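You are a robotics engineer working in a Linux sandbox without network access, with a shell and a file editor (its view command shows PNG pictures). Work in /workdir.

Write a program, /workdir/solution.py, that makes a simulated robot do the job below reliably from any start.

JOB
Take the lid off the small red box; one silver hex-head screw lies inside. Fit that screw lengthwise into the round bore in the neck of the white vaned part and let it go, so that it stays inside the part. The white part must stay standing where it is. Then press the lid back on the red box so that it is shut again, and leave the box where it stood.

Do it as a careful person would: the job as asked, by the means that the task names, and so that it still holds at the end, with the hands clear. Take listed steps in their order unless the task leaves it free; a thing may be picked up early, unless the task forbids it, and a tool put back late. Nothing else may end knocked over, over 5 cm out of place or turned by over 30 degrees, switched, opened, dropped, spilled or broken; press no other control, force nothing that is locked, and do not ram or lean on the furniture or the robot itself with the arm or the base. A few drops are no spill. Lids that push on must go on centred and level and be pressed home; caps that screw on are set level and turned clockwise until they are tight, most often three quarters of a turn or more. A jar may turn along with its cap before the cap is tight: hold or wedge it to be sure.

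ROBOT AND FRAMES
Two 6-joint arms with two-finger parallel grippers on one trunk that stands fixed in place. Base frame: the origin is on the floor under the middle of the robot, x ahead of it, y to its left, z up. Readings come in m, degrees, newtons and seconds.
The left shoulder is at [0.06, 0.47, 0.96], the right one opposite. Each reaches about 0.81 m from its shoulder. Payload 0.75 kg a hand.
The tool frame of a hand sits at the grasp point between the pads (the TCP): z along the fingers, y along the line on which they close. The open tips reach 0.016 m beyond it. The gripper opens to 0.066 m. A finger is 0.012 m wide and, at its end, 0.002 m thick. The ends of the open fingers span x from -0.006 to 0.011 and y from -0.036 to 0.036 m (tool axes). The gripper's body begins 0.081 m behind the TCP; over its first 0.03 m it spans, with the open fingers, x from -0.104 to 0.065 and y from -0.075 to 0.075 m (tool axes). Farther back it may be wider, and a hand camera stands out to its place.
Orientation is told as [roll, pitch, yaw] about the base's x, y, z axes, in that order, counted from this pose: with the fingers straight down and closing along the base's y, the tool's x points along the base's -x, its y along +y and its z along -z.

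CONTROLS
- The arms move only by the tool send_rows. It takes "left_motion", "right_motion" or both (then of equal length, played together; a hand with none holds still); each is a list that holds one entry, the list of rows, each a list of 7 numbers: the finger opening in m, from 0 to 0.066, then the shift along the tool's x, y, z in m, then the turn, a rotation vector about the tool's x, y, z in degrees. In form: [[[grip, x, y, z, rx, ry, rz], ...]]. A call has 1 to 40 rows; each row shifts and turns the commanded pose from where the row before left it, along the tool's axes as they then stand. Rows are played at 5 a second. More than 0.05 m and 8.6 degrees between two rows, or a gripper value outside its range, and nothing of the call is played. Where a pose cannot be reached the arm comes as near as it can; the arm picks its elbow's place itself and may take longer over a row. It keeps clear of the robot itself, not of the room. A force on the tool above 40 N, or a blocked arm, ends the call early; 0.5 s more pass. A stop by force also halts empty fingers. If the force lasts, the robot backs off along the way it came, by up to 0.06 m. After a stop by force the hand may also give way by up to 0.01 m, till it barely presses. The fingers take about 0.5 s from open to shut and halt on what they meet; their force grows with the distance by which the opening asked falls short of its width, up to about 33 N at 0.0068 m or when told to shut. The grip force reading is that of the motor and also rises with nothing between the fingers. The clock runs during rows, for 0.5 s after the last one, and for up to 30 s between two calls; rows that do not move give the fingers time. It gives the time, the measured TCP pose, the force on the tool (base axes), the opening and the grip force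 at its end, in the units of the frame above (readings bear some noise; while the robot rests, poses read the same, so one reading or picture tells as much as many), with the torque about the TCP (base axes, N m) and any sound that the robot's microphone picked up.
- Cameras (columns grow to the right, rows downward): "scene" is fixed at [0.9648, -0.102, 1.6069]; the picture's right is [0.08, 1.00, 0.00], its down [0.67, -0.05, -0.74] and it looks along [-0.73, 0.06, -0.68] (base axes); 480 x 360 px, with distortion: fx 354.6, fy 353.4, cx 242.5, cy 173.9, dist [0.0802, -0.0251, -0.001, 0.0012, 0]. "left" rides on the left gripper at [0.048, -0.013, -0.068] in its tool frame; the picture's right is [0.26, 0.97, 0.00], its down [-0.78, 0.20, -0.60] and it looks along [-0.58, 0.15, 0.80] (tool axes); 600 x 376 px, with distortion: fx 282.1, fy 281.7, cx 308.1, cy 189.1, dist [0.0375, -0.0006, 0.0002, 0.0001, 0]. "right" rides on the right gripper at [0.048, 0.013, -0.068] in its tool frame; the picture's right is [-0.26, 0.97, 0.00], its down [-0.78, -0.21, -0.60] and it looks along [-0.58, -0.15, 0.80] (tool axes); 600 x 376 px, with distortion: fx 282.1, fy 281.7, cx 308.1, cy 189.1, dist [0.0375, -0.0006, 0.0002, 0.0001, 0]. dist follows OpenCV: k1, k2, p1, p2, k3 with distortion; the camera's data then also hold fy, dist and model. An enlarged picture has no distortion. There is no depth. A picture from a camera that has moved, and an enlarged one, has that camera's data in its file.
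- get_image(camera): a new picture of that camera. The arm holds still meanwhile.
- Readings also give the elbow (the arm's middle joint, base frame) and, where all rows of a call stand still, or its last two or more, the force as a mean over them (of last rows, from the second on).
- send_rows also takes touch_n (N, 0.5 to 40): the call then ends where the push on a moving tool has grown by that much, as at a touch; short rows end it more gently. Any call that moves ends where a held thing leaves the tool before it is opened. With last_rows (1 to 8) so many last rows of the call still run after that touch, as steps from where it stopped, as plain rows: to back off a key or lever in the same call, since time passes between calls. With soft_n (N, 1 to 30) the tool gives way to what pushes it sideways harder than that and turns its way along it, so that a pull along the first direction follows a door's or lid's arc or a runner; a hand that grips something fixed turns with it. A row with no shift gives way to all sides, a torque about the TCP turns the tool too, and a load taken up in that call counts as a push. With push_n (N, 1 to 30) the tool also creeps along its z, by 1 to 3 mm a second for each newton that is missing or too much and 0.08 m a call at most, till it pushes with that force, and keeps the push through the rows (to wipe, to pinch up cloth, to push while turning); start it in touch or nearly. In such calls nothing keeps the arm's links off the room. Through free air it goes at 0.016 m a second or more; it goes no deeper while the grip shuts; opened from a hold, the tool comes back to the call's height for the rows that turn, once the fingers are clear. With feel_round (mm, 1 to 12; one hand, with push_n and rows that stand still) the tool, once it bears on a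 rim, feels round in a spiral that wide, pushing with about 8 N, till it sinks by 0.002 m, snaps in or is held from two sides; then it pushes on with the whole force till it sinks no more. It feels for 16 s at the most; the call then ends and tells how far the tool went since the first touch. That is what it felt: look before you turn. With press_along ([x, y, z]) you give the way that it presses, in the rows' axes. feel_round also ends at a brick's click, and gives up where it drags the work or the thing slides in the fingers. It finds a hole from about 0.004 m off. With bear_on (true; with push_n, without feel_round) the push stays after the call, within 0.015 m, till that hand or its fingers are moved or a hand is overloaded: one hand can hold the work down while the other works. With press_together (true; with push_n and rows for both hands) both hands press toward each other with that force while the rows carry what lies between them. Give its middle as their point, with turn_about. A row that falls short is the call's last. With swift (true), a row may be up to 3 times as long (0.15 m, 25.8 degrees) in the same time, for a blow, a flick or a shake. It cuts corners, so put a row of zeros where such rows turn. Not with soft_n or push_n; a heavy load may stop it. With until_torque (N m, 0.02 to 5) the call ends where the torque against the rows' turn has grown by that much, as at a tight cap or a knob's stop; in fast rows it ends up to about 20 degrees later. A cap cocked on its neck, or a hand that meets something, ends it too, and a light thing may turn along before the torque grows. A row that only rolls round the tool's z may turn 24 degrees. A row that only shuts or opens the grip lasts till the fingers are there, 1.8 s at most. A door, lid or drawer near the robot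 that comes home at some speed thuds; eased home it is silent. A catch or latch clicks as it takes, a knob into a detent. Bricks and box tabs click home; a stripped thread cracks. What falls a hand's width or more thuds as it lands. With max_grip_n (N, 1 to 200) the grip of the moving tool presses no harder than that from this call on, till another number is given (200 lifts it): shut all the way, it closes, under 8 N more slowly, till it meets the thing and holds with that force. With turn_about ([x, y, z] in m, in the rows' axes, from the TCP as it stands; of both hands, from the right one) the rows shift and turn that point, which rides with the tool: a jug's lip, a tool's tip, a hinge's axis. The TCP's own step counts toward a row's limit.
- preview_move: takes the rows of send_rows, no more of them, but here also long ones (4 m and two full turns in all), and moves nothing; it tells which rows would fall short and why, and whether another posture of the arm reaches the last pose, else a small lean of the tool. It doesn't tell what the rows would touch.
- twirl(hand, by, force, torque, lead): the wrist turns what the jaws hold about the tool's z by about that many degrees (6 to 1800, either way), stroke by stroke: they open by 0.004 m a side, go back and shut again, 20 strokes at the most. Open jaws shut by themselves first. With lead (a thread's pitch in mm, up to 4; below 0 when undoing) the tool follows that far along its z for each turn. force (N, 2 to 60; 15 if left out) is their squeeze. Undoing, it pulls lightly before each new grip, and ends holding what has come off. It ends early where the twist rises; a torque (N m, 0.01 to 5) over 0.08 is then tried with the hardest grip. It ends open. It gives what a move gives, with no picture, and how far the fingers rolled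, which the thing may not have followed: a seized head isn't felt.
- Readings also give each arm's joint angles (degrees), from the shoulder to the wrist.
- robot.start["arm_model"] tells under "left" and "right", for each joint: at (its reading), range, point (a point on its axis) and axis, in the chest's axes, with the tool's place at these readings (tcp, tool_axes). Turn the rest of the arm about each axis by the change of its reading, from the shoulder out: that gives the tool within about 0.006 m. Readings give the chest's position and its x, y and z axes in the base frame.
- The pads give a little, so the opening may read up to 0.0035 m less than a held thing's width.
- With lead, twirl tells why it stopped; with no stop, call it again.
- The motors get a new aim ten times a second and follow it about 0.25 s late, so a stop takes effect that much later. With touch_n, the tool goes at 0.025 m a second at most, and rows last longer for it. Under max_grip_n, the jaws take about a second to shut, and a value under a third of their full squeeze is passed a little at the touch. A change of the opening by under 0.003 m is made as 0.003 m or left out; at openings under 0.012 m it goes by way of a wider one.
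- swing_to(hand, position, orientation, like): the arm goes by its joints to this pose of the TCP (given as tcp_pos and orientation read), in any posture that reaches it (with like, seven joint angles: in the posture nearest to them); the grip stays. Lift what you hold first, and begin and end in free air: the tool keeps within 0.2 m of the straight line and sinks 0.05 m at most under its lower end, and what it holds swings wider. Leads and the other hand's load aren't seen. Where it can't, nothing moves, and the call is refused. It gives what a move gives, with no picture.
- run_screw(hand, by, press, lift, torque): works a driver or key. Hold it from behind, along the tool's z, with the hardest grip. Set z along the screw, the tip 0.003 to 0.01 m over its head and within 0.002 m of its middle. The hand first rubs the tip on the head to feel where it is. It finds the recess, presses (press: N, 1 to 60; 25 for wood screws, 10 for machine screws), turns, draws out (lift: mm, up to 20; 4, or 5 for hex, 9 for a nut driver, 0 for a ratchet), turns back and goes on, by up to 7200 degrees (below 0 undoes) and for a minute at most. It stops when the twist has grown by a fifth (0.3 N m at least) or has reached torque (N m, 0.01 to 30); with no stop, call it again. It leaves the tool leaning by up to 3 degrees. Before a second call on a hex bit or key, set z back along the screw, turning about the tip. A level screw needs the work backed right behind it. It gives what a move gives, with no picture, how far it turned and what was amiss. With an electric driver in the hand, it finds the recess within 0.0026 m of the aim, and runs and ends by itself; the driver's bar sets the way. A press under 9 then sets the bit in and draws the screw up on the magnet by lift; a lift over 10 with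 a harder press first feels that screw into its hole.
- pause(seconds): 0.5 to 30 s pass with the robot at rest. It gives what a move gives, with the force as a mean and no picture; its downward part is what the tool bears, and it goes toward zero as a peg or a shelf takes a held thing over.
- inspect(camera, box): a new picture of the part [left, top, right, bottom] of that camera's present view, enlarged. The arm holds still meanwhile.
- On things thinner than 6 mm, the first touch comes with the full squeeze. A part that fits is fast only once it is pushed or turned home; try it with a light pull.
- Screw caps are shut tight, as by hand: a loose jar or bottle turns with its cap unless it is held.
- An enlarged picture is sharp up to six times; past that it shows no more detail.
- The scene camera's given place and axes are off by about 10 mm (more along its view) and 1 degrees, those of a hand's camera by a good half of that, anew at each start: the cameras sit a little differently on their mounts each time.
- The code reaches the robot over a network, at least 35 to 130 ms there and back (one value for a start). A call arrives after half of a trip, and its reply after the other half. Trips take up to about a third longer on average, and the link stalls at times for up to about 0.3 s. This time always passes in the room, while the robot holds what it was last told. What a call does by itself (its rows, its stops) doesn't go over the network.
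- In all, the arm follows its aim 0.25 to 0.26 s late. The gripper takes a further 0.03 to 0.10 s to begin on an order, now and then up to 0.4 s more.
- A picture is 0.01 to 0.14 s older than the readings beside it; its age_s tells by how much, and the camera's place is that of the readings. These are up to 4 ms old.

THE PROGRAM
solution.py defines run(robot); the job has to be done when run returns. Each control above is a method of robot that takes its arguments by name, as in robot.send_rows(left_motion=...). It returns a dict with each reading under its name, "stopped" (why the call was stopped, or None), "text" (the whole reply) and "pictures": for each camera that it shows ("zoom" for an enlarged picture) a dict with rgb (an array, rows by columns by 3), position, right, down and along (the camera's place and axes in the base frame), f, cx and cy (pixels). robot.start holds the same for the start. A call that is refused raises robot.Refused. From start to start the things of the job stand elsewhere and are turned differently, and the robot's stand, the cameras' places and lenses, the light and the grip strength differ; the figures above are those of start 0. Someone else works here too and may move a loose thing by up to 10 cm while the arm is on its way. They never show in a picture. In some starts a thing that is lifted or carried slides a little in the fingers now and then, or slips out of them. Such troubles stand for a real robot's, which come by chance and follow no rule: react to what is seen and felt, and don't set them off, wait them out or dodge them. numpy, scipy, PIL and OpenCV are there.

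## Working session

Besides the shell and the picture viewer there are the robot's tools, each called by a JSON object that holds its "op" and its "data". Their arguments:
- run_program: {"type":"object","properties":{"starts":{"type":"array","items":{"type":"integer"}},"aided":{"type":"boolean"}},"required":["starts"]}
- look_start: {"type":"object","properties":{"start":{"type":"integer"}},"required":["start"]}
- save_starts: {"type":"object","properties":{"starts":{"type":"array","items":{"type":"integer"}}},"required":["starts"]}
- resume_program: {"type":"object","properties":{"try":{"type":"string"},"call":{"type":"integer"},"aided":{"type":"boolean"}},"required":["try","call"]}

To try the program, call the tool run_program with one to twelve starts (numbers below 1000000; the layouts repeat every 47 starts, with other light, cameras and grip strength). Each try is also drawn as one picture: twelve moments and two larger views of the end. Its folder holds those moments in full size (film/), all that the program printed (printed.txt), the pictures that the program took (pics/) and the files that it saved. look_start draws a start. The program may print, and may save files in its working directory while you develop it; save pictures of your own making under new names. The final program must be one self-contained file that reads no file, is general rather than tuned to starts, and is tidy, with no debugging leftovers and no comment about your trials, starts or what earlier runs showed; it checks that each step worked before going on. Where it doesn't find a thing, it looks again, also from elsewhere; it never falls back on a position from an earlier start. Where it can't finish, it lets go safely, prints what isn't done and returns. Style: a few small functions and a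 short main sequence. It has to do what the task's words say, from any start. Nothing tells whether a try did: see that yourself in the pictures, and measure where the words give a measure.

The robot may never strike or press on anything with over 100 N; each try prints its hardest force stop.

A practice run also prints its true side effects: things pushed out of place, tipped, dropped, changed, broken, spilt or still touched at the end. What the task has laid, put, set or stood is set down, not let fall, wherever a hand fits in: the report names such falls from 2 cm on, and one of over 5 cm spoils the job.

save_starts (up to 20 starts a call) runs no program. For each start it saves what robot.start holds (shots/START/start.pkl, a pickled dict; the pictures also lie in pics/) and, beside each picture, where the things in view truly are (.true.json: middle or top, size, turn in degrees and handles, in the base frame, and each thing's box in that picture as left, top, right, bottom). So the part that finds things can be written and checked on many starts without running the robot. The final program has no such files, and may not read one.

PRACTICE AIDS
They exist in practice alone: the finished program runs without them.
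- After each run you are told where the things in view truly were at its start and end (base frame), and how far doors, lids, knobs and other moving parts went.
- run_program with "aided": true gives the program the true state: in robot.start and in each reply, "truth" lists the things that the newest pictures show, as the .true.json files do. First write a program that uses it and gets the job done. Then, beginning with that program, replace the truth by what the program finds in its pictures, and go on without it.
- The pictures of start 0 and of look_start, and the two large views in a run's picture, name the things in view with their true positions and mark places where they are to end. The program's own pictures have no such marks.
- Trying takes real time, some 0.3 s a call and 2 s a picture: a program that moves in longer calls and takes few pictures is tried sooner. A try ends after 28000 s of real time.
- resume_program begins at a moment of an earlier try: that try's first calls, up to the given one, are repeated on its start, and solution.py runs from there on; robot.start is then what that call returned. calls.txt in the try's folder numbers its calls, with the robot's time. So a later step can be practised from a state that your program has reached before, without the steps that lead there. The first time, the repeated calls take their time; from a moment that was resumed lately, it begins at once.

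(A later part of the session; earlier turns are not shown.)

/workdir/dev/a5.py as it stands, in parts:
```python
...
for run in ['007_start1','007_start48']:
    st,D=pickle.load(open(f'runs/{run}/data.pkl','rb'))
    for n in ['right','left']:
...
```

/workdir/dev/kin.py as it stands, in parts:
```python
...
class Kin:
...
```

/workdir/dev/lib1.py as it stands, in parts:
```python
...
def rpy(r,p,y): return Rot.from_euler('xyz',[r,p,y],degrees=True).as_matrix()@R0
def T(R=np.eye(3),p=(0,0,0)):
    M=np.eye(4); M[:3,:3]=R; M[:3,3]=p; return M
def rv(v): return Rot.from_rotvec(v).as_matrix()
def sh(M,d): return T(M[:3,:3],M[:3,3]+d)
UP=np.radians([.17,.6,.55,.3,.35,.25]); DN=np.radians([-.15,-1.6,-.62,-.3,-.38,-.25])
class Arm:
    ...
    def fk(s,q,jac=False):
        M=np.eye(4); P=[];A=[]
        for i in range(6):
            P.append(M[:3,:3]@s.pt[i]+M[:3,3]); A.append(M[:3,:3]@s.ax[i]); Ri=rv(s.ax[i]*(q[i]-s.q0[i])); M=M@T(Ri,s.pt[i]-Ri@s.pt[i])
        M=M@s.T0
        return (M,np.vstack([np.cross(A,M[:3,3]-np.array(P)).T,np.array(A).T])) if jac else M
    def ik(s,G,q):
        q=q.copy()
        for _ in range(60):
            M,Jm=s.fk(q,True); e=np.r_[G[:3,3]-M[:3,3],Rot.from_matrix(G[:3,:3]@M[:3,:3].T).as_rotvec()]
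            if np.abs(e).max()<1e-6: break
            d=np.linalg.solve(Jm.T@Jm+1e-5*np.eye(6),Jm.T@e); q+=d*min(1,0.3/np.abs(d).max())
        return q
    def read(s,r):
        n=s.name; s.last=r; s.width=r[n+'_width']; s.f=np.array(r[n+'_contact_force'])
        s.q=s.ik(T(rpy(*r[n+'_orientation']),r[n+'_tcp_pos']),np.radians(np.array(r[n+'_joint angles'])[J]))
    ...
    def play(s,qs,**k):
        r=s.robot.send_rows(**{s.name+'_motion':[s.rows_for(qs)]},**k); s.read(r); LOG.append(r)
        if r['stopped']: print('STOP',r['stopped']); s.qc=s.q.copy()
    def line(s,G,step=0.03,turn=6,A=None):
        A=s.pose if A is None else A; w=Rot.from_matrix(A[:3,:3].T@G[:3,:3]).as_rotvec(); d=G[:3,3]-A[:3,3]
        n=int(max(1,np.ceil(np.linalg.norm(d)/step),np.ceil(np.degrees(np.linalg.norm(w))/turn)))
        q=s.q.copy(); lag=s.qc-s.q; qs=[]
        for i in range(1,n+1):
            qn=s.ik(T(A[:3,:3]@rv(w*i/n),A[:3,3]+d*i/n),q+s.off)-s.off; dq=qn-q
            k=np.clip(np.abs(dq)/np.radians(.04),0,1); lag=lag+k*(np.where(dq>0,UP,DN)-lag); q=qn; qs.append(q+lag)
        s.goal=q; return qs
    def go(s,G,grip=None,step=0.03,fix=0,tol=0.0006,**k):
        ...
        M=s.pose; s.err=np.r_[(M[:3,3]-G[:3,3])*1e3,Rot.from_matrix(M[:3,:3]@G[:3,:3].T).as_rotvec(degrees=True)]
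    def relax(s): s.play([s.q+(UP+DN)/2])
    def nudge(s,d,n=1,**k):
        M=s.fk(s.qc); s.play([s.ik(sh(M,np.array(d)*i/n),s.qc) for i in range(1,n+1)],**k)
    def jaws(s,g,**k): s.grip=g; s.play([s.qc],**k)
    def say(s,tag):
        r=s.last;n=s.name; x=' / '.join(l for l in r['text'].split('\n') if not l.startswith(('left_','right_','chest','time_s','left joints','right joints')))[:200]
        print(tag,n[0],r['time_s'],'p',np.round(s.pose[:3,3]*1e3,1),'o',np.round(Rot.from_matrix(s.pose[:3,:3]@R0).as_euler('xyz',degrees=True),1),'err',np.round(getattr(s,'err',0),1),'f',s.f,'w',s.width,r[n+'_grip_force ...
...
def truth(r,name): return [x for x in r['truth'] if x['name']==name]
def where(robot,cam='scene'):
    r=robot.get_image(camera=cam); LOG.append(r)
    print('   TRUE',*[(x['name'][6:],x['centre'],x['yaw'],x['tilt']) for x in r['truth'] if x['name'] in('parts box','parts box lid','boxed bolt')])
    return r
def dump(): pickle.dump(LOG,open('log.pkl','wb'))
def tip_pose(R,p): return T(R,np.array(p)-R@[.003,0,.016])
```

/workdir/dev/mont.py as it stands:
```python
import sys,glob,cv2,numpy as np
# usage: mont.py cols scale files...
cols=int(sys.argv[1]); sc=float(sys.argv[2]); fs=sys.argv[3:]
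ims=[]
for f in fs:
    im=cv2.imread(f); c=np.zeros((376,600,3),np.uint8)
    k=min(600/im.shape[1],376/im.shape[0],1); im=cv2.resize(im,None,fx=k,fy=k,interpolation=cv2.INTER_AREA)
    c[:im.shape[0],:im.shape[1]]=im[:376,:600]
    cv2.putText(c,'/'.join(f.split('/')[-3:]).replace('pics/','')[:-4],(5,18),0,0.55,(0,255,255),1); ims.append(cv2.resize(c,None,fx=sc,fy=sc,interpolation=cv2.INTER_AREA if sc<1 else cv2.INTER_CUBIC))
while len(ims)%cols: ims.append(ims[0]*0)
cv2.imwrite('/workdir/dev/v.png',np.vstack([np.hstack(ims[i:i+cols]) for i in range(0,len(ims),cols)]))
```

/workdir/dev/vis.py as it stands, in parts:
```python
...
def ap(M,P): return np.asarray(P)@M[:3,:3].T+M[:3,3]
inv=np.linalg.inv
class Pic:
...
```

{"op": "run_program", "data": {"starts": [1], "aided": true}}

```text
start 1: the program ran to its end; ended at 34 s after 45 calls; force stops 0; side effects: red box is still touched; red box/cap is still touched; picture: runs/009_start1/film.png
truly, at the start (base frame, m): parts box middle [0.38, -0.11, 0.802], turned -90.0 degrees; calibration master middle [0.433, 0.131, 0.86], turned 160.0 degrees; parts box lid middle [0.38, -0.11, 0.835], turned -90.0 degrees; wing nut middle [0.32, 0.24, 0.79], turned -90.0 degrees; swirler casting middle [0.56, -0.135, 0.86], turned 170.0 degrees; swirler casting middle [0.57, 0.005, 0.86], turned -170.0 degrees
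truly, at the end (base frame, m): parts box middle [0.389, -0.129, 0.802], turned -92.0 degrees; calibration master middle [0.433, 0.131, 0.86], turned 160.0 degrees; parts box lid middle [0.386, -0.109, 0.854], turned -90.0 degrees; swirler casting middle [0.56, -0.135, 0.86], turned 170.0 degrees; swirler casting middle [0.57, 0.005, 0.86], turned -170.0 degrees; wing nut middle [0.32, 0.24, 0.79], turned -90.0 degrees; blue component rack middle [0.735, -0.185, 0.83], turned -90.0 degrees; swirler casting middle [0.735, -0.308, 0.864], turned 180.0 degrees
p
   TRUE ('box', [0.387, -0.115, 0.803], -91.0, 0) ('box lid', [0.387, -0.114, 0.837], -91.0, 0)
push l 20.1 p [383.6 -47.2 814.6] o [  0.3 -59.8 -58.8] err 0 f [-11.   31.7   8.9] w 0.0 20.5 
    r 20.9 p [ 392.2 -116.4  849.7] o [-0.8 -0.4 -1. ] err 0 f [-13.3 -28.8   2. ] w 0.049 25.7 
   TRUE ('box', [0.388, -0.118, 0.804], -91.0, 2) ('box lid', [0.389, -0.115, 0.838], -91.0, 1)
push l 21.7 p [386.3 -49.4 811.8] o [  0.1 -59.5 -58.3] err 0 f [-11.5  33.6   8.7] w 0.0 20.8 
    r 22.5 p [ 392.6 -114.1  847.4] o [-1.2 -0.4 -0.6] err 0 f [-14.2 -28.5   2.6] w 0.049 26.2 
   TRUE ('box', [0.389, -0.123, 0.802], -92.0, 0) ('box lid', [0.389, -0.113, 0.836], -90.0, 1)
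lift r 23.5 p [ 392.4 -114.5  848.3] o [-1.6 -0.1 -0.4] err 0 f [-12.8 -28.4  -2.4] w 0.049 25.5 
      l 24.3 p [384.6 -52.1 809.4] o [  0.2 -59.5 -58.6] err 0 f [-9.7 30.2  9.2] w 0.0 20.2 
   TRUE ('box', [0.389, -0.123, 0.802], -92.0, 0) ('box lid', [0.389, -0.114, 0.837], -90.0, 2)
lift r 25.4 p [ 392.7 -115.8  850. ] o [-2.   0.  -0.3] err 0 f [ -7.5 -22.7  -5.2] w 0.049 26.2 
      l 26.1 p [384.3 -53.4 810. ] o [  0.2 -59.7 -58.7] err 0 f [-6.2 23.9  8.6] w 0.0 19.8 
   TRUE ('box', [0.389, -0.124, 0.802], -92.0, 0) ('box lid', [0.389, -0.115, 0.839], -90.0, 2)
lift r 27.2 p [ 392.9 -115.3  853. ] o [-2.2  0.2 -0.3] err 0 f [ -8.2 -23.7  -6.6] w 0.049 26.4 
      l 27.9 p [384.4 -54.1 809.7] o [  0.2 -60.  -58.7] err 0 f [-6.8 23.9 10.1] w 0.0 20.4 
   TRUE ('box', [0.389, -0.125, 0.802], -92.0, 0) ('box lid', [0.389, -0.114, 0.843], -90.0, 3)
lift r 29.0 p [ 392.4 -115.   856.4] o [-2.6  0.5 -0.3] err 0 f [ -4.6 -19.1  -8.8] w 0.049 26.1 
      l 29.7 p [383.  -55.3 808.7] o [  0.2 -60.1 -58.9] err 0 f [-5.4 21.3  9.8] w 0.0 20.1 
   TRUE ('box', [0.389, -0.126, 0.802], -92.0, 0) ('box lid', [0.388, -0.114, 0.845], -90.0, 3)
lift r 30.8 p [ 392.2 -113.2  860.2] o [-2.6  0.7 -0.2] err 0 f [ -4.5 -17.2  -8.8] w 0.049 26.6 
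      l 31.5 p [381.7 -56.  805.3] o [  0.4 -60.  -59.3] err 0 f [-7.6 23.3 10.2] w 0.0 20.3 
   TRUE ('box', [0.389, -0.127, 0.802], -92.0, 0) ('box lid', [0.387, -0.111, 0.849], -90.0, 3)
lift r 32.5 p [ 390.8 -110.8  864.3] o [-2.6  0.9 -0. ] err 0 f [ -1.7 -10.3  -9.7] w 0.049 26.3 
      l 33.3 p [379.7 -57.6 803.7] o [  0.5 -60.  -59.6] err 0 f [-9.5 24.  10. ] w 0.0 20.6 
   TRUE ('box', [0.389, -0.128, 0.802], -92.0, 0) ('box lid', [0.386, -0.109, 0.854], -90.0, 3)
   TRUE ('box', [0.389, -0.128, 0.802], -92.0, 0) ('box lid', [0.386, -0.109, 0.854], -90.0, 3)
```

```bash
cd /workdir; d=$(ls -d runs/*|tail -1); head -24 $d/printed.txt | cut -c1-150; python3 dev/mont.py 3 0.7 $(ls $d/pics/*.png | tail -n +4 | sed -n '1,2p;5p;9p;12,13p')
```

```text
pre l 7.4 p [373.8 -22.4 818. ] o [  0.3 -59.4 -60.1] err [ 0.1  1.6 -2.5  0.5  0.1  0.2] f [ 4.  -5.9 -2.8] w 0.0 20.4 
above r 10.6 p [ 384.1 -109.3  885.8] o [0.2 0.1 0. ] err [ 1.1  0.7 -0.2  0.2  0.1  0. ] f [ -9.2 -11.1  -1.3] w 0.066 0.2 
down r 13.5 p [ 384.1 -108.2  846.4] o [ 0.4  0.  -0.3] err [ 1.1  1.8  0.4  0.4  0.  -0.3] f [-3.7 -2.4 -5.9] w 0.066 0.1 
shut r 15.7 p [ 383.8 -107.5  846.8] o [ 0.5 -0.1 -0.2] err 0 f [3.7 3.6 1.4] w 0.049 25.9 
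at l 17.7 p [378.8 -40.5 817.7] o [  0.4 -59.3 -59.5] err [ 5.   3.8 -2.9  0.7  0.2  0.8] f [-6.9 24.   7.7] w 0.0 20.9 
   TRUE ('box', [0.385, -0.111, 0.803], -91.0, 0) ('box lid', [0.385, -0.111, 0.835], -91.0, 0)
push l 18.5 p [381.8 -44.1 817.5] o [  0.2 -59.8 -59.1] err 0 f [-9.2 29.8  8.6] w 0.0 20.7 
    r 19.3 p [ 391.  -115.4  847.7] o [-0.2 -0.3 -1.1] err 0 f [ -6.5 -18.4   1.5] w 0.049 26.0 heard: pop
   TRUE ('box', [0.387, -0.115, 0.803], -91.0, 0) ('box lid', [0.387, -0.114, 0.837], -91.0, 0)
push l 20.1 p [383.6 -47.2 814.6] o [  0.3 -59.8 -58.8] err 0 f [-11.   31.7   8.9] w 0.0 20.5 
    r 20.9 p [ 392.2 -116.4  849.7] o [-0.8 -0.4 -1. ] err 0 f [-13.3 -28.8   2. ] w 0.049 25.7 
   TRUE ('box', [0.388, -0.118, 0.804], -91.0, 2) ('box lid', [0.389, -0.115, 0.838], -91.0, 1)
push l 21.7 p [386.3 -49.4 811.8] o [  0.1 -59.5 -58.3] err 0 f [-11.5  33.6   8.7] w 0.0 20.8 
    r 22.5 p [ 392.6 -114.1  847.4] o [-1.2 -0.4 -0.6] err 0 f [-14.2 -28.5   2.6] w 0.049 26.2 
   TRUE ('box', [0.389, -0.123, 0.802], -92.0, 0) ('box lid', [0.389, -0.113, 0.836], -90.0, 1)
lift r 23.5 p [ 392.4 -114.5  848.3] o [-1.6 -0.1 -0.4] err 0 f [-12.8 -28.4  -2.4] w 0.049 25.5 
      l 24.3 p [384.6 -52.1 809.4] o [  0.2 -59.5 -58.6] err 0 f [-9.7 30.2  9.2] w 0.0 20.2 
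   TRUE ('box', [0.389, -0.123, 0.802], -92.0, 0) ('box lid', [0.389, -0.114, 0.837], -90.0, 2)
lift r 25.4 p [ 392.7 -115.8  850. ] o [-2.   0.  -0.3] err 0 f [ -7.5 -22.7  -5.2] w 0.049 26.2 
      l 26.1 p [384.3 -53.4 810. ] o [  0.2 -59.7 -58.7] err 0 f [-6.2 23.9  8.6] w 0.0 19.8 
   TRUE ('box', [0.389, -0.124, 0.802], -92.0, 0) ('box lid', [0.389, -0.115, 0.839], -90.0, 2)
lift r 27.2 p [ 392.9 -115.3  853. ] o [-2.2  0.2 -0.3] err 0 f [ -8.2 -23.7  -6.6] w 0.049 26.4 
      l 27.9 p [384.4 -54.1 809.7] o [  0.2 -60.  -58.7] err 0 f [-6.8 23.9 10.1] w 0.0 20.4 
   TRUE ('box', [0.389, -0.125, 0.802], -92.0, 0) ('box lid', [0.389, -0.114, 0.843], -90.0, 3)
```

View /workdir/dev/v.png

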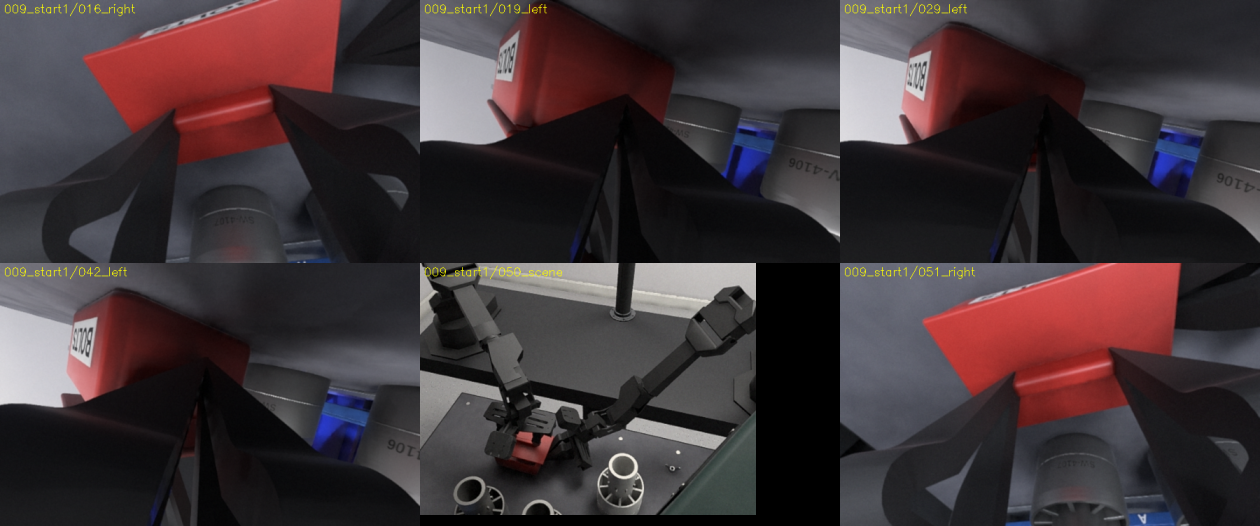

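```bash
cd /workdir; cat > dev/e7.py <<'EOF'
def run(robot):
    a=Arm(robot,'right',[.68,.68,-.32,-2.25,0,0]); b=Arm(robot,'left',[1.16,-.15,.66,-2.29,-1.24,-.37]); D=[]
    b.go(T(rpy(0,0,0),[.3,.3,1.12]))
    a.go(T(rpy(0,0,0),[.3,-.15,1.02]))
    b.go(T(rpy(0,-20,-45),[.3,.25,1.12]));b.go(T(rpy(0,-54,-90),[.3,.14,1.1]))
    for yaw,g in((0,.066),(90,.066),(90,.0),(180,.0),(135,.05)):
        a.go(T(rpy(0,0,yaw),[.3,-.15,1.02]),grip=g); a.relax(); b.read(a.last)
        D.append((a.pose,b.pose,robot.inspect(camera='left',box=[130,40,490,330])['pictures']['zoom'],b.fk(b.q)))
    pickle.dump(D,open('data.pkl','wb'))
EOF
cat dev/lib1.py dev/e7.py > solution.py
```

```text
(no output)
```

{"op": "run_program", "data": {"starts": [1], "aided": true}}

```text
start 1: the program ran to its end; ended at 24 s after 19 calls; force stops 0; side effects: none; picture: runs/010_start1/film.png
truly, at the start (base frame, m): parts box middle [0.38, -0.11, 0.802], turned -90.0 degrees; calibration master middle [0.433, 0.131, 0.86], turned 160.0 degrees; parts box lid middle [0.38, -0.11, 0.835], turned -90.0 degrees; wing nut middle [0.32, 0.24, 0.79], turned -90.0 degrees; swirler casting middle [0.56, -0.135, 0.86], turned 170.0 degrees; swirler casting middle [0.57, 0.005, 0.86], turned -170.0 degrees
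truly, at the end (base frame, m): parts box middle [0.38, -0.11, 0.802], turned -90.0 degrees; calibration master middle [0.433, 0.131, 0.86], turned 160.0 degrees; parts box lid middle [0.38, -0.11, 0.835], turned -90.0 degrees; swirler casting middle [0.56, -0.135, 0.86], turned 170.0 degrees; wing nut middle [0.32, 0.24, 0.79], turned -90.0 degrees; swirler casting middle [0.57, 0.005, 0.86], turned -170.0 degrees
```

```bash
cd /workdir; cat > dev/a6.py <<'EOF'
import sys,glob; sys.path.insert(0,'dev')
from vis import *; import pickle
D=pickle.load(open(sorted(glob.glob('runs/*'))[-1]+'/data.pkl','rb')); x=np.array([-2.68,6.25,7.2,.03,.22,-.4]); ims=[]
for k,(A,B,z,Br) in enumerate(D[:4]):
    pic=Pic(z); C=B@T(p=x[:3]*1e-3)@inv(Br)@pic.T; M=inv(C)@A; print(np.round(inv(M)[:3,3],3))
    # rectify onto the tool plane that faces the camera
    u,v=np.meshgrid(np.arange(-.12,.12,.0005),np.arange(-.24,.03,.0005))
    P=np.c_[u.ravel(),0*u.ravel(),v.ravel()] if k in(0,3) else np.c_[0*u.ravel(),u.ravel(),v.ravel()]
    Q=ap(M,P); q=Q[:,:2]/Q[:,2:]*pic.f+pic.K[:2,2]
    im=cv2.remap((255*(pic.rgb[:,:,::-1]/255.)**.5).astype(np.uint8),q[:,0].reshape(u.shape).astype('f4'),q[:,1].reshape(u.shape).astype('f4'),cv2.INTER_CUBIC)
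    for a in range(-120,120,20): cv2.line(im,((a+120)*2,0),((a+120)*2,540),(0,255,0) if a==0 else (0,140,0),1); cv2.putText(im,str(a),((a+120)*2,535),0,.35,(0,255,255))
    for a in range(-240,30,20): cv2.line(im,(0,(a+240)*2),(480,(a+240)*2),(0,255,0) if a==0 else (0,140,0),1); cv2.putText(im,str(a),(0,(a+240)*2),0,.35,(0,255,255))
    ims.append(im)
cv2.imwrite('dev/v.png',np.hstack(ims))
EOF
python3 dev/a6.py
```

```text
[ 0.007  0.367 -0.075]
[-0.368  0.008 -0.077]
[-0.367  0.008 -0.074]
[-0.012 -0.368 -0.076]
```

View /workdir/dev/v.png

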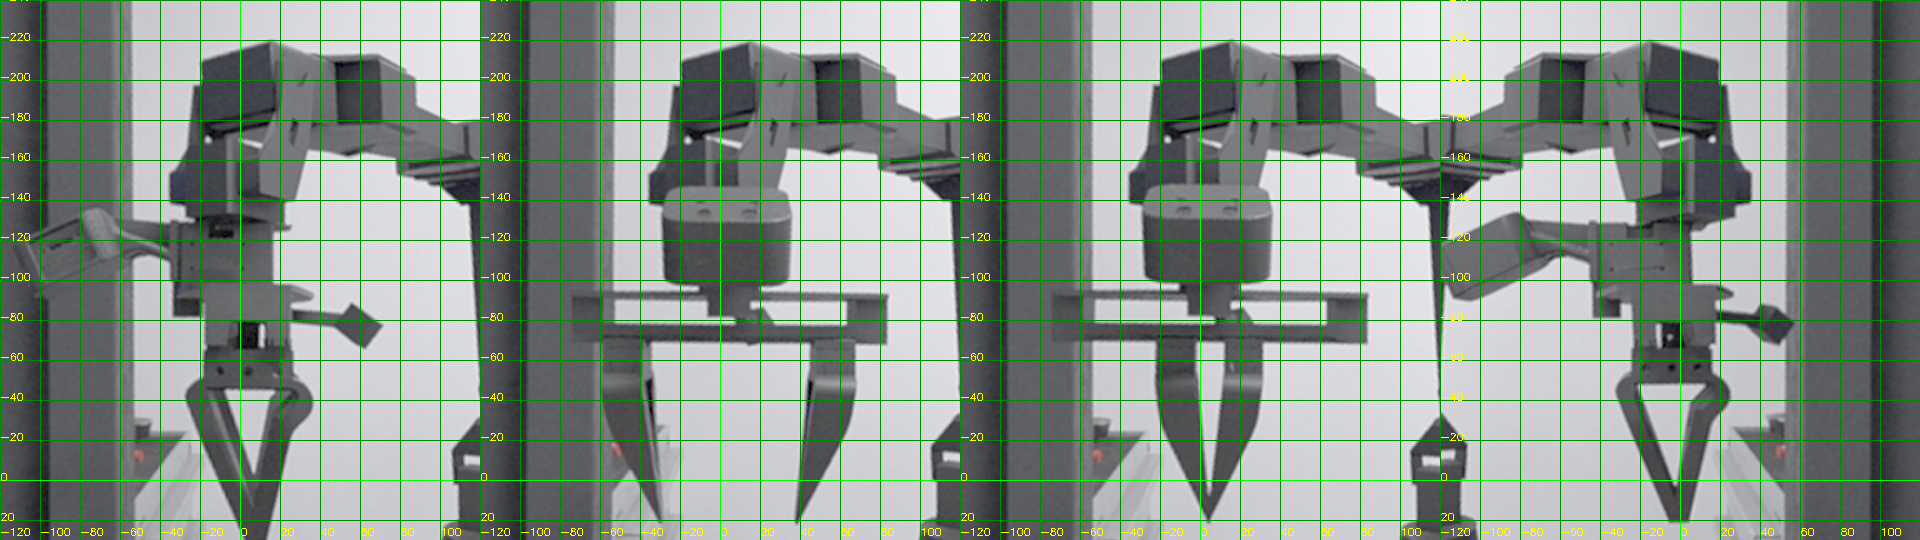

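```bash
cd /workdir; cat > dev/e8.py <<'EOF'
def run(robot):
    a=Arm(robot,'right',[.68,.68,-.32,-2.25,0,0]); b=Arm(robot,'left',[1.16,-.15,.66,-2.29,-1.24,-.37])
    c=np.array([.38,-.11,.78]); Ra=rpy(0,0,0)
    Rb=rpy(0,-62,-65)@rv([0,0,np.radians(-35)]); H=tip_pose(Rb,c+[0,.055,.030]); print('mount',Rb@[-.1,0,-.11])
    b.go(sh(H,[-.03,.05,.15]),grip=0); b.go(sh(H,[0,.02,0]),fix=2); b.relax(); b.say('pre')
    G=tip_pose(Ra,c+[0,0,.050])
    a.go(sh(G,[0,0,.04]),grip=.066,fix=1)
    a.go(G,step=.01,fix=2); a.say('down'); a.relax(); a.jaws(0); a.say('shut')
    b.go(H,step=.005); b.say('at'); where(robot,'left')
    pop=lambda r:'pop' in r['text']
    for i in range(8):
        b.nudge([0,-.002,-.001]); b.say('push')
        if pop(b.last): break
        a.nudge([0,0,.003]); a.say('   '); where(robot,'left')
        if pop(a.last): break
    where(robot,'left')
    a.go(sh(a.pose,[0,0,.03]),step=.01); b.go(sh(b.pose,[-.02,.04,.03])); where(robot,'left')
    b.go(sh(b.pose,[-.02,.1,.1]),grip=.066)
    a.go(sh(a.pose,[0,-.05,.03])); a.pic();  a.go(sh(a.pose,[-.02,-.08,.03])); a.pic()
    b.go(T(rpy(0,-15,-65),c+[-.02,.06,.2])); r=b.pic(); print(truth(r,'boxed bolt'))
    b.go(T(rpy(0,-15,-65),c+[-.01,.04,.1])); r=b.pic(); print(truth(r,'boxed bolt'))
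    robot.inspect(camera='left',box=[150,0,450,188]); where(robot); robot.inspect(camera='scene',box=[100,230,220,320])
    dump()
EOF
cat dev/lib1.py dev/e8.py > solution.py
```

```text
(no output)
```

{"op": "run_program", "data": {"starts": [1], "aided": true}}

```text
start 1: the program crashed; ended at 4 s after 3 calls; force stops 0; side effects: none; picture: runs/011_start1/film.png
truly, at the start (base frame, m): parts box middle [0.38, -0.11, 0.802], turned -90.0 degrees; calibration master middle [0.433, 0.131, 0.86], turned 160.0 degrees; parts box lid middle [0.38, -0.11, 0.835], turned -90.0 degrees; wing nut middle [0.32, 0.24, 0.79], turned -90.0 degrees; swirler casting middle [0.56, -0.135, 0.86], turned 170.0 degrees; swirler casting middle [0.57, 0.005, 0.86], turned -170.0 degrees
truly, at the end (base frame, m): parts box middle [0.38, -0.11, 0.802], turned -90.0 degrees; calibration master middle [0.433, 0.131, 0.86], turned 160.0 degrees; parts box lid middle [0.38, -0.11, 0.835], turned -90.0 degrees; swirler casting middle [0.57, 0.005, 0.86], turned -170.0 degrees; swirler casting middle [0.56, -0.135, 0.86], turned 170.0 degrees; wing nut middle [0.32, 0.24, 0.79], turned -90.0 degrees
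mount [0.0272 0.0774 0.124 ]
Traceback (most recent call last):
  File "solution.py", line 82, in run
    b.go(sh(H,[-.03,.05,.15]),grip=0); b.go(sh(H,[0,.02,0]),fix=2); b.relax(); b.say('pre')
                                       ~~~~^^^^^^^^^^^^^^^^^^^^^^^
  File "solution.py", line 60, in go
    s.play([np.where(np.abs(e)>np.radians(.03),s.goal+edge,s.qc)])
    ~~~~~~^^^^^^^^^^^^^^^^^^^^^^^^^^^^^^^^^^^^^^^^^^^^^^^^^^^^^^^^
  File "solution.py", line 43, in play
    r=s.robot.send_rows(**{s.name+'_motion':[s.rows_for(qs)]},**k); s.read(r); LOG.append(r)
Refused: row 1 steps farther than a row can; nothing moved
```

```bash
cd /workdir; d=$(ls -d runs/*|tail -1); head -8 $d/printed.txt | cut -c1-150; python3 dev/mont.py 3 0.9 $(ls $d/pics/*.png | tail -n 8 | sed -n '1p;3,6p;8p')
```

```text
mount [0.0272 0.0774 0.124 ]
Traceback (most recent call last):
  File "solution.py", line 82, in run
    b.go(sh(H,[-.03,.05,.15]),grip=0); b.go(sh(H,[0,.02,0]),fix=2); b.relax(); b.say('pre')
```

View /workdir/dev/v.png

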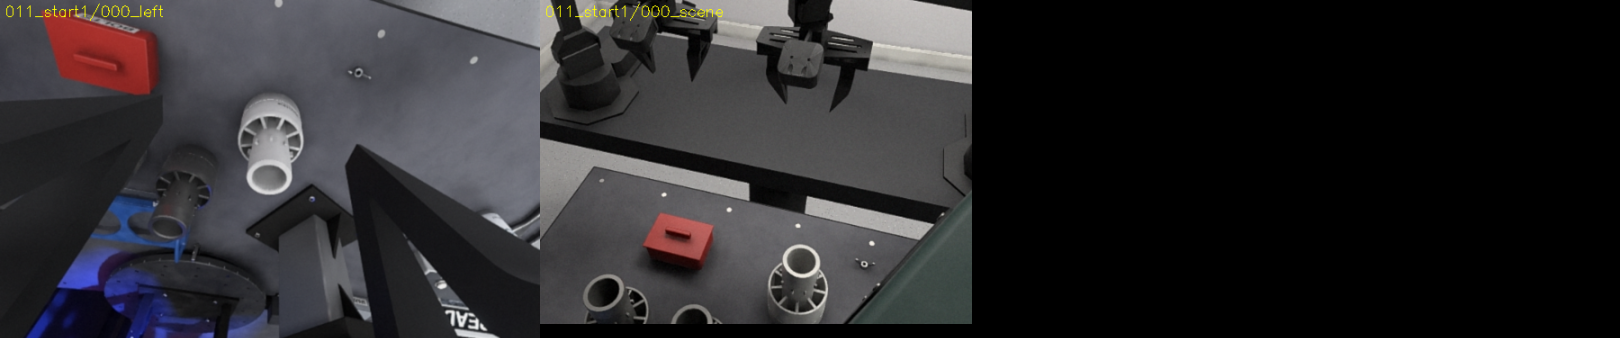

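```bash
cd /workdir; python3 - <<'EOF'
s=open('dev/lib1.py').read()
s=s.replace("    def relax(",'''    def solve(s,G):
        best=None
        for q4 in (-.5,.3,1.2):
            for q5 in (-2,0,2):
                az=np.arctan2(*(G[:2,3]-s.pt[1,:2])[::-1])*s.ax[0,2]
                q=s.ik(G,np.array([az,.4,1.4,0,q4,q5])); q[3:]=(q[3:]+np.pi)%(2*np.pi)-np.pi
                if np.abs(s.fk(q)-G).max()<1e-4 and q[2]>.05 and (best is None or abs(q[3])<abs(best[3])): best=q
        return best-s.off
    def swing(s,G,grip=None):
        if grip is not None: s.grip=grip
        g=s.solve(G); print('  swing',np.degrees(g).round()); g=g+np.where(g>s.q,UP,DN); a=s.qc.copy(); n=int(np.ceil(np.degrees(np.abs(g-a).sum())/7.))+1
        qs=[a+(g-a)*i/n for i in range(1,n+1)]
        for i in range(0,n,40): s.play(qs[i:i+40])
        print('  got  ',s.last[s.name+'_joint angles'])
    def relax(''')
open('dev/lib1.py','w').write(s)
s=open('dev/e8.py').read()
s=s.replace("b.go(sh(H,[-.03,.05,.15]),grip=0); b.go(sh(H,[0,.02,0]),fix=2)","b.swing(sh(H,[-.01,.03,.06]),grip=0); b.go(sh(H,[0,.02,0]))")
s=s.replace("rpy(0,-62,-65)@rv([0,0,np.radians(-35)])","rpy(0,-62,-60)@rv([0,0,np.radians(35)])")
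s=s.replace("b.go(sh(b.pose,[-.02,.1,.1]),grip=.066)","b.swing(T(rpy(0,0,-60),[.3,.08,1.03]),grip=.066)")
open('dev/e8.py','w').write(s)
EOF
cat dev/lib1.py dev/e8.py > solution.py
```

```text
(no output)
```

{"op": "run_program", "data": {"starts": [1], "aided": true}}

```text
start 1: the program ran to its end; ended at 51 s after 53 calls; force stops 0; side effects: none; picture: runs/012_start1/film.png
truly, at the start (base frame, m): parts box middle [0.38, -0.11, 0.802], turned -90.0 degrees; calibration master middle [0.433, 0.131, 0.86], turned 160.0 degrees; parts box lid middle [0.38, -0.11, 0.835], turned -90.0 degrees; wing nut middle [0.32, 0.24, 0.79], turned -90.0 degrees; swirler casting middle [0.56, -0.135, 0.86], turned 170.0 degrees; swirler casting middle [0.57, 0.005, 0.86], turned -170.0 degrees
truly, at the end (base frame, m): parts box middle [0.372, -0.134, 0.802], turned -90.0 degrees; calibration master middle [0.433, 0.131, 0.86], turned 160.0 degrees; parts box lid middle [0.372, -0.134, 0.835], turned -90.0 degrees; swirler casting middle [0.56, -0.135, 0.86], turned 170.0 degrees; swirler casting middle [0.57, 0.005, 0.86], turned -170.0 degrees; wing nut middle [0.32, 0.24, 0.79], turned -90.0 degrees; blue component rack middle [0.735, -0.185, 0.83], turned -90.0 degrees; swirler casting middle [0.735, -0.308, 0.864], turned 180.0 degrees
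 -90.0, 1)
push l 24.4 p [378.2 -42.8 814.1] o [  45.9  -46.  -114.3] err 0 f [-8.2 21.4  6.1] w 0.0 20.5 
    r 25.2 p [ 384.2 -115.5  845.4] o [-0.9  0.7 -0.3] err 0 f [-3.1 -7.3 -3.9] w 0.049 26.7 
   TRUE ('box', [0.381, -0.115, 0.804], -90.0, 1) ('box lid', [0.382, -0.114, 0.836], -90.0, 1)
push l 26.0 p [378.  -44.7 813.1] o [  45.9  -46.  -114.3] err 0 f [-8.6 21.5  5.9] w 0.0 20.3 
    r 26.8 p [ 383.2 -117.1  845.9] o [-1.4  1.1 -0.3] err 0 f [-4.7 -9.9 -6.4] w 0.049 25.6 
   TRUE ('box', [0.38, -0.117, 0.804], -90.0, 2) ('box lid', [0.381, -0.116, 0.837], -90.0, 2)
push l 27.6 p [378.2 -46.4 811.4] o [  45.9  -46.  -114.3] err 0 f [-8.3 21.1  6.7] w 0.0 20.0 
    r 28.3 p [ 383.2 -117.9  846.6] o [-1.6  1.2 -0.3] err 0 f [ -4.6 -10.7  -7.2] w 0.049 25.4 
   TRUE ('box', [0.38, -0.118, 0.805], -90.0, 2) ('box lid', [0.381, -0.117, 0.838], -90.0, 2)
push l 29.2 p [379.2 -48.2 809.7] o [  45.7  -45.9 -114. ] err 0 f [-7.9 23.   5.9] w 0.0 20.1 
    r 29.9 p [ 383.7 -119.5  847.8] o [-1.9  1.3 -0.3] err 0 f [ -3.5 -10.5  -7.8] w 0.049 25.5 
   TRUE ('box', [0.38, -0.12, 0.806], -90.0, 2) ('box lid', [0.381, -0.118, 0.839], -90.0, 2)
push l 30.8 p [379.9 -49.  808.1] o [  45.8  -45.9 -113.9] err 0 f [-9.4 23.   6.9] w 0.0 20.3 
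    r 31.5 p [ 383.9 -119.8  849.8] o [-2.1  1.5 -0.4] err 0 f [ -3.7 -10.9  -7.7] w 0.049 25.8 
   TRUE ('box', [0.38, -0.12, 0.808], -90.0, 2) ('box lid', [0.381, -0.119, 0.841], -90.0, 2)
push l 32.4 p [381.  -50.  806.7] o [  45.7  -45.9 -113.7] err 0 f [-8.9 24.   5.5] w 0.0 20.7 
    r 33.1 p [ 384.  -120.9  850.3] o [-2.4  1.6 -0.5] err 0 f [-1.7 -8.5 -8.4] w 0.049 25.7 
   TRUE ('box', [0.38, -0.121, 0.809], -91.0, 3) ('box lid', [0.381, -0.12, 0.842], -91.0, 3)
push l 33.9 p [381.4 -51.6 804.6] o [  45.6  -45.8 -113.5] err 0 f [-9.4 24.9  6.5] w 0.0 20.2 
    r 34.7 p [ 384.1 -121.5  852.2] o [-2.6  1.7 -0.5] err 0 f [-2.5 -9.4 -8.6] w 0.049 26.3 
   TRUE ('box', [0.381, -0.122, 0.811], -91.0, 3) ('box lid', [0.381, -0.121, 0.843], -91.0, 3)
   TRUE ('box', [0.381, -0.122, 0.811], -91.0, 3) ('box lid', [0.381, -0.121, 0.843], -91.0, 3)
STOP stopped in row 4 (right hand): the held thing left the tool; the commanded pose is now the measured one
   TRUE ('box', [0.372, -0.134, 0.802], -90.0, 0) ('box lid', [0.372, -0.134, 0.835], -90.0, 0)
  swing [57. 20. 68.  2. 93. -1.]
  got   [56.9, 19.5, 0.0, 68.1, 2.8, 92.8, -1.5]
[]
[]
   TRUE ('box', [0.372, -0.134, 0.802], -90.0, 0) ('box lid', [0.372, -0.134, 0.835], -90.0, 0)
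```

```bash
cd /workdir; d=$(ls -d runs/*|tail -1); head -12 $d/printed.txt | cut -c1-150; python3 dev/mont.py 3 0.9 $(ls $d/pics/*.png | tail -n 8 | sed -n '1p;3,6p;8p')
```

```text
mount [-0.079   0.0221  0.124 ]
  swing [ 56.  28. 109.  -5. -19. -29.]
  got   [55.9, 28.2, 0.0, 109.2, -5.0, -18.8, -29.4]
pre l 11.9 p [373.9 -25.  820.7] o [  46.9  -46.1 -115.7] err [ 1.9 -0.7  2.7  0.  -0.1  0.1] f [-3.9  5.3 -1.4] w 0.0 20.0 
down r 18.1 p [ 382.4 -110.1  844.1] o [-0.2  0.2  0.1] err [-0.6 -0.1 -1.9 -0.2  0.2  0.1] f [10.3 11.8 -2.7] w 0.066 0.1 
shut r 20.4 p [ 381.7 -109.5  844.3] o [-0.1  0.3  0.1] err 0 f [-6.9 -6.7  0. ] w 0.049 26.2 
at l 21.9 p [376.9 -40.7 816.7] o [  46.2  -46.  -114.6] err [ 4.8  3.9 -3.   0.6  0.5  0.8] f [-10.7  18.5   6.5] w 0.0 20.5 
   TRUE ('box', [0.382, -0.112, 0.803], -90.0, 0) ('box lid', [0.382, -0.112, 0.836], -90.0, 0)
push l 22.7 p [377.2 -41.7 814.9] o [  46.   -46.  -114.4] err 0 f [-9.9 22.1  6.2] w 0.0 20.5 
    r 23.4 p [ 384.9 -113.9  844.9] o [-0.6  0.4 -0.2] err 0 f [-0.8 -4.9 -2.2] w 0.049 26.1 
   TRUE ('box', [0.382, -0.113, 0.803], -90.0, 1) ('box lid', [0.382, -0.113, 0.836], -90.0, 1)
push l 24.4 p [378.2 -42.8 814.1] o [  45.9  -46.  -114.3] err 0 f [-8.2 21.4  6.1] w 0.0 20.5 
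```

View /workdir/dev/v.png

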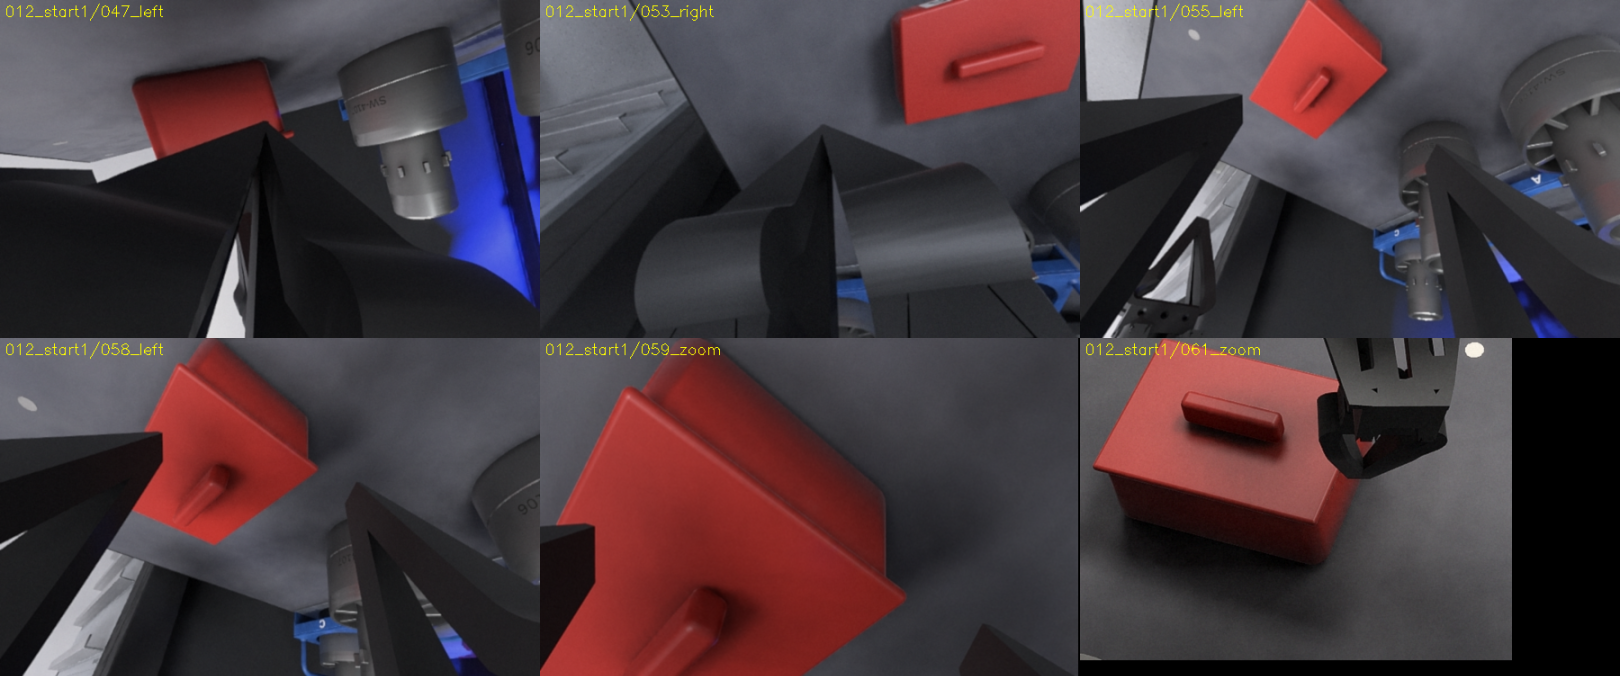

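```bash
cd /workdir; cat > dev/e9.py <<'EOF'
def run(robot):
    a=Arm(robot,'right',[.68,.68,-.32,-2.25,0,0]); b=Arm(robot,'left',[1.16,-.15,.66,-2.29,-1.24,-.37])
    b.go(sh(b.pose,[0,.1,0]))
    c=np.array([.38,-.11,.78]); Ra=rpy(0,0,0)
    G=tip_pose(Ra,c+[0,0,.050])
    a.go(sh(G,[0,0,.04]),grip=.066,fix=1)
    a.go(G,step=.01,fix=2); a.say('down'); a.relax(); a.jaws(0); a.say('shut'); robot.inspect(camera='right',box=[180,60,440,223])
    a.nudge([0,0,-.012],3); a.say('press'); where(robot,'right')
    a.nudge([0,0,-.008],3); a.say('press'); where(robot,'right')
    base=a.qc.copy()
    for i in range(3):
        a.nudge([0,-.008,0],3); a.say('drag'); where(robot,'right')
    a.play([a.qc+(base-a.qc)*i/5 for i in range(1,6)]); a.say('back'); where(robot,'right')
    M=a.fk(base); piv=c+[0,-.055,0]
    for ang in (4,8,12,16,20):
        Rr=rv([np.radians(ang),0,0]); N=T(Rr@M[:3,:3],piv+Rr@(M[:3,3]-piv)); a.play([a.ik(N,a.qc)]); a.say('tip'); where(robot,'right')
        if 'pop' in a.last['text']: break
    dump()
EOF
cat dev/lib1.py dev/e9.py > solution.py
cat > dev/a5.py <<'EOF'
import sys; sys.path.insert(0,'dev')
from kin import *; import pickle
np.set_printoptions(precision=2,suppress=True,linewidth=200)
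for run in ['007_start1','007_start48']:
    st,D=pickle.load(open(f'runs/{run}/data.pkl','rb'))
    for n in ['right']:
        K=Kin(st,n); A=[];Y=[]
        for d in D:
            if d['arm']!=n: continue
            r=d['r']; q=np.radians(np.array(r[n+'_joint angles'])[J]); p=np.array(r[n+'_tcp_pos']); R=rpy(*r[n+'_orientation'])
            qm=K.ik(p,R,q); qc=K.ik(d['cp'],d['cR'],qm); Jm=K.fk(qm,True)[2]
            if abs(q[4])<0.6: continue
            A.append(-np.linalg.inv(Jm.T)*np.degrees(qc-qm)); Y.append(np.r_[r[n+'_contact_force'],r[n+'_wrist_torque']])
        A=np.array(A);Y=np.array(Y)
        for sl in (slice(0,3),slice(3,6)):
            a=A[:,sl].reshape(-1,6); y=Y[:,sl].ravel(); k=np.linalg.lstsq(a,y,rcond=None)[0]; print(run,sl,k,np.std(a@k-y),np.std(y))
EOF
python3 dev/a5.py
```

```text
007_start1 slice(0, 3, None) [ 0.22  2.02  2.32 -1.74 -0.04  0.8 ] 2.673524625404707 8.835947296461784
007_start1 slice(3, 6, None) [ 0.25  0.19 -0.23  0.04  0.56 -0.02] 0.11689948633120827 0.19426110955311476
007_start48 slice(0, 3, None) [0.71 2.17 1.68 0.19 0.56 0.07] 3.621173647174888 8.863486003090664
007_start48 slice(3, 6, None) [ 0.14  0.21 -0.25  0.14  0.48 -0.02] 0.11573309723636802 0.19749276515925698
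```

{"op": "run_program", "data": {"starts": [1], "aided": true}}

```text
start 1: the program ran to its end; ended at 22 s after 31 calls; force stops 0; side effects: red box was pushed out of place; red box/cap is still touched; picture: runs/013_start1/film.png
truly, at the start (base frame, m): parts box middle [0.38, -0.11, 0.802], turned -90.0 degrees; calibration master middle [0.433, 0.131, 0.86], turned 160.0 degrees; parts box lid middle [0.38, -0.11, 0.835], turned -90.0 degrees; wing nut middle [0.32, 0.24, 0.79], turned -90.0 degrees; swirler casting middle [0.56, -0.135, 0.86], turned 170.0 degrees; swirler casting middle [0.57, 0.005, 0.86], turned -170.0 degrees
truly, at the end (base frame, m): parts box middle [0.384, -0.113, 0.817], turned -88.0 degrees; calibration master middle [0.433, 0.131, 0.86], turned 160.0 degrees; parts box lid middle [0.384, -0.122, 0.849], turned -88.0 degrees; swirler casting middle [0.56, -0.135, 0.86], turned 170.0 degrees; swirler casting middle [0.57, 0.005, 0.86], turned -170.0 degrees; wing nut middle [0.32, 0.24, 0.79], turned -90.0 degrees; blue component rack middle [0.735, -0.185, 0.83], turned -90.0 degrees; swirler casting middle [0.735, -0.308, 0.864], turned 180.0 degrees
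down r 7.4 p [ 384.5 -108.4  848. ] o [-0.  -0.1 -0.3] err [ 1.5  1.6  2.  -0.  -0.1 -0.3] f [11.1 11.2 -1.5] w 0.066 0.1 
shut r 9.6 p [ 384.1 -108.9  847.5] o [-0.  -0.1 -0.3] err 0 f [-6.8 -8.1  0.4] w 0.049 25.9 
press r 10.9 p [ 386.3 -106.   847.4] o [ 0.8 -0.8 -0.2] err 0 f [ 4.   5.1 10.5] w 0.049 26.1 
   TRUE ('box', [0.383, -0.104, 0.803], -90.0, 0) ('box lid', [0.382, -0.104, 0.836], -90.0, 1)
press r 12.1 p [ 387.9 -104.1  846.5] o [ 1.4 -1.3 -0.3] err 0 f [ 1.4  3.  16.5] w 0.049 25.8 
   TRUE ('box', [0.384, -0.102, 0.802], -90.0, 0) ('box lid', [0.384, -0.103, 0.835], -90.0, 0)
drag r 13.3 p [ 386.9 -106.2  846.4] o [ 2.1 -1.7  0. ] err 0 f [ 9.5 13.7 15.7] w 0.049 26.5 
   TRUE ('box', [0.383, -0.104, 0.802], -90.0, 0) ('box lid', [0.383, -0.104, 0.835], -90.0, 0)
drag r 14.5 p [ 387.2 -113.4  846.5] o [ 2.1 -1.6  0.2] err 0 f [ 9.1 13.9 14.5] w 0.049 25.8 
   TRUE ('box', [0.383, -0.112, 0.802], -90.0, 0) ('box lid', [0.383, -0.112, 0.835], -90.0, 0)
drag r 15.8 p [ 387.5 -121.6  846.3] o [ 2.1 -1.6  0.3] err 0 f [ 9.  12.9 14.3] w 0.049 25.1 
   TRUE ('box', [0.384, -0.12, 0.802], -90.0, 0) ('box lid', [0.384, -0.12, 0.835], -90.0, 0)
back r 17.4 p [ 390.  -106.5  846.1] o [ 1.8 -1.5 -0.4] err 0 f [ -9.  -12.3  10.5] w 0.049 26.2 
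   TRUE ('box', [0.386, -0.105, 0.802], -90.0, 0) ('box lid', [0.386, -0.105, 0.835], -90.0, 0)
tip r 18.2 p [ 389.4 -107.7  845.4] o [ 5.  -1.   0.2] err 0 f [ 9.2 11.  11.9] w 0.0496 26.4 
   TRUE ('box', [0.385, -0.105, 0.803], -90.0, 0) ('box lid', [0.385, -0.105, 0.836], -90.0, 0)
tip r 19.1 p [ 388.7 -112.3  849. ] o [ 9. -1. -0.] err 0 f [ 9.5  8.7 13. ] w 0.0496 26.7 
   TRUE ('box', [0.385, -0.107, 0.806], -89.0, 4) ('box lid', [0.385, -0.109, 0.839], -89.0, 4)
tip r 19.9 p [ 388.7 -117.2  852.2] o [12.8 -0.9  0.3] err 0 f [ 9.4  7.  13.2] w 0.0496 25.8 
   TRUE ('box', [0.385, -0.109, 0.81], -89.0, 8) ('box lid', [0.385, -0.113, 0.843], -89.0, 8)
tip r 20.7 p [ 388.1 -122.4  854.9] o [17.1 -0.7  0.5] err 0 f [ 9.7  6.2 12.9] w 0.0496 25.6 
   TRUE ('box', [0.384, -0.111, 0.814], -89.0, 12) ('box lid', [0.384, -0.118, 0.846], -89.0, 13)
tip r 21.5 p [ 388.  -127.4  857.6] o [21.2 -0.6  0.6] err 0 f [ 9.4  5.3 12.8] w 0.0496 26.1 
   TRUE ('box', [0.384, -0.113, 0.817], -88.0, 17) ('box lid', [0.384, -0.122, 0.849], -88.0, 17)
```

```bash
cd /workdir; sed -i "s/s.read(r); LOG.append(r)/s.read(r); r['arm']=s.name; r['qc']=s.qc.copy(); r['q']=s.q.copy(); r['J']=s.fk(s.q,True)[1]; LOG.append(r)/" dev/lib1.py
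cat > dev/e10.py <<'EOF'
def run(robot):
    a=Arm(robot,'right',[.68,.68,-.32,-2.25,0,0])
    G=tip_pose(rpy(0,0,30),[.38,-.28,.782])
    a.swing(sh(G,[0,0,.1]),grip=0); a.go(G,step=.01); a.say('down')
    for i in range(4): a.nudge([0,0,-.006],2); a.say('press')
    for d in ([-.005,.0087,0],[.005,-.0087,0]):
        for i in range(5): a.nudge(d,2); a.say('side')
    a.nudge([0,0,.06],6); a.say('up')
    q=a.qc.copy()
    for j in range(6):
        for k in (1,1,1,1,1,-1,-1,-1,-1,-1):
            q=q.copy(); q[j]+=np.radians(.5 if j in(1,2) else .2)*k*(-1 if j in(1,2) else 1); a.play([q])
    for i in range(3): r=robot.pause(seconds=3); a.read(r); a.say('pause')
    dump()
EOF
cat dev/lib1.py dev/e10.py > solution.py
```

```text
(no output)
```

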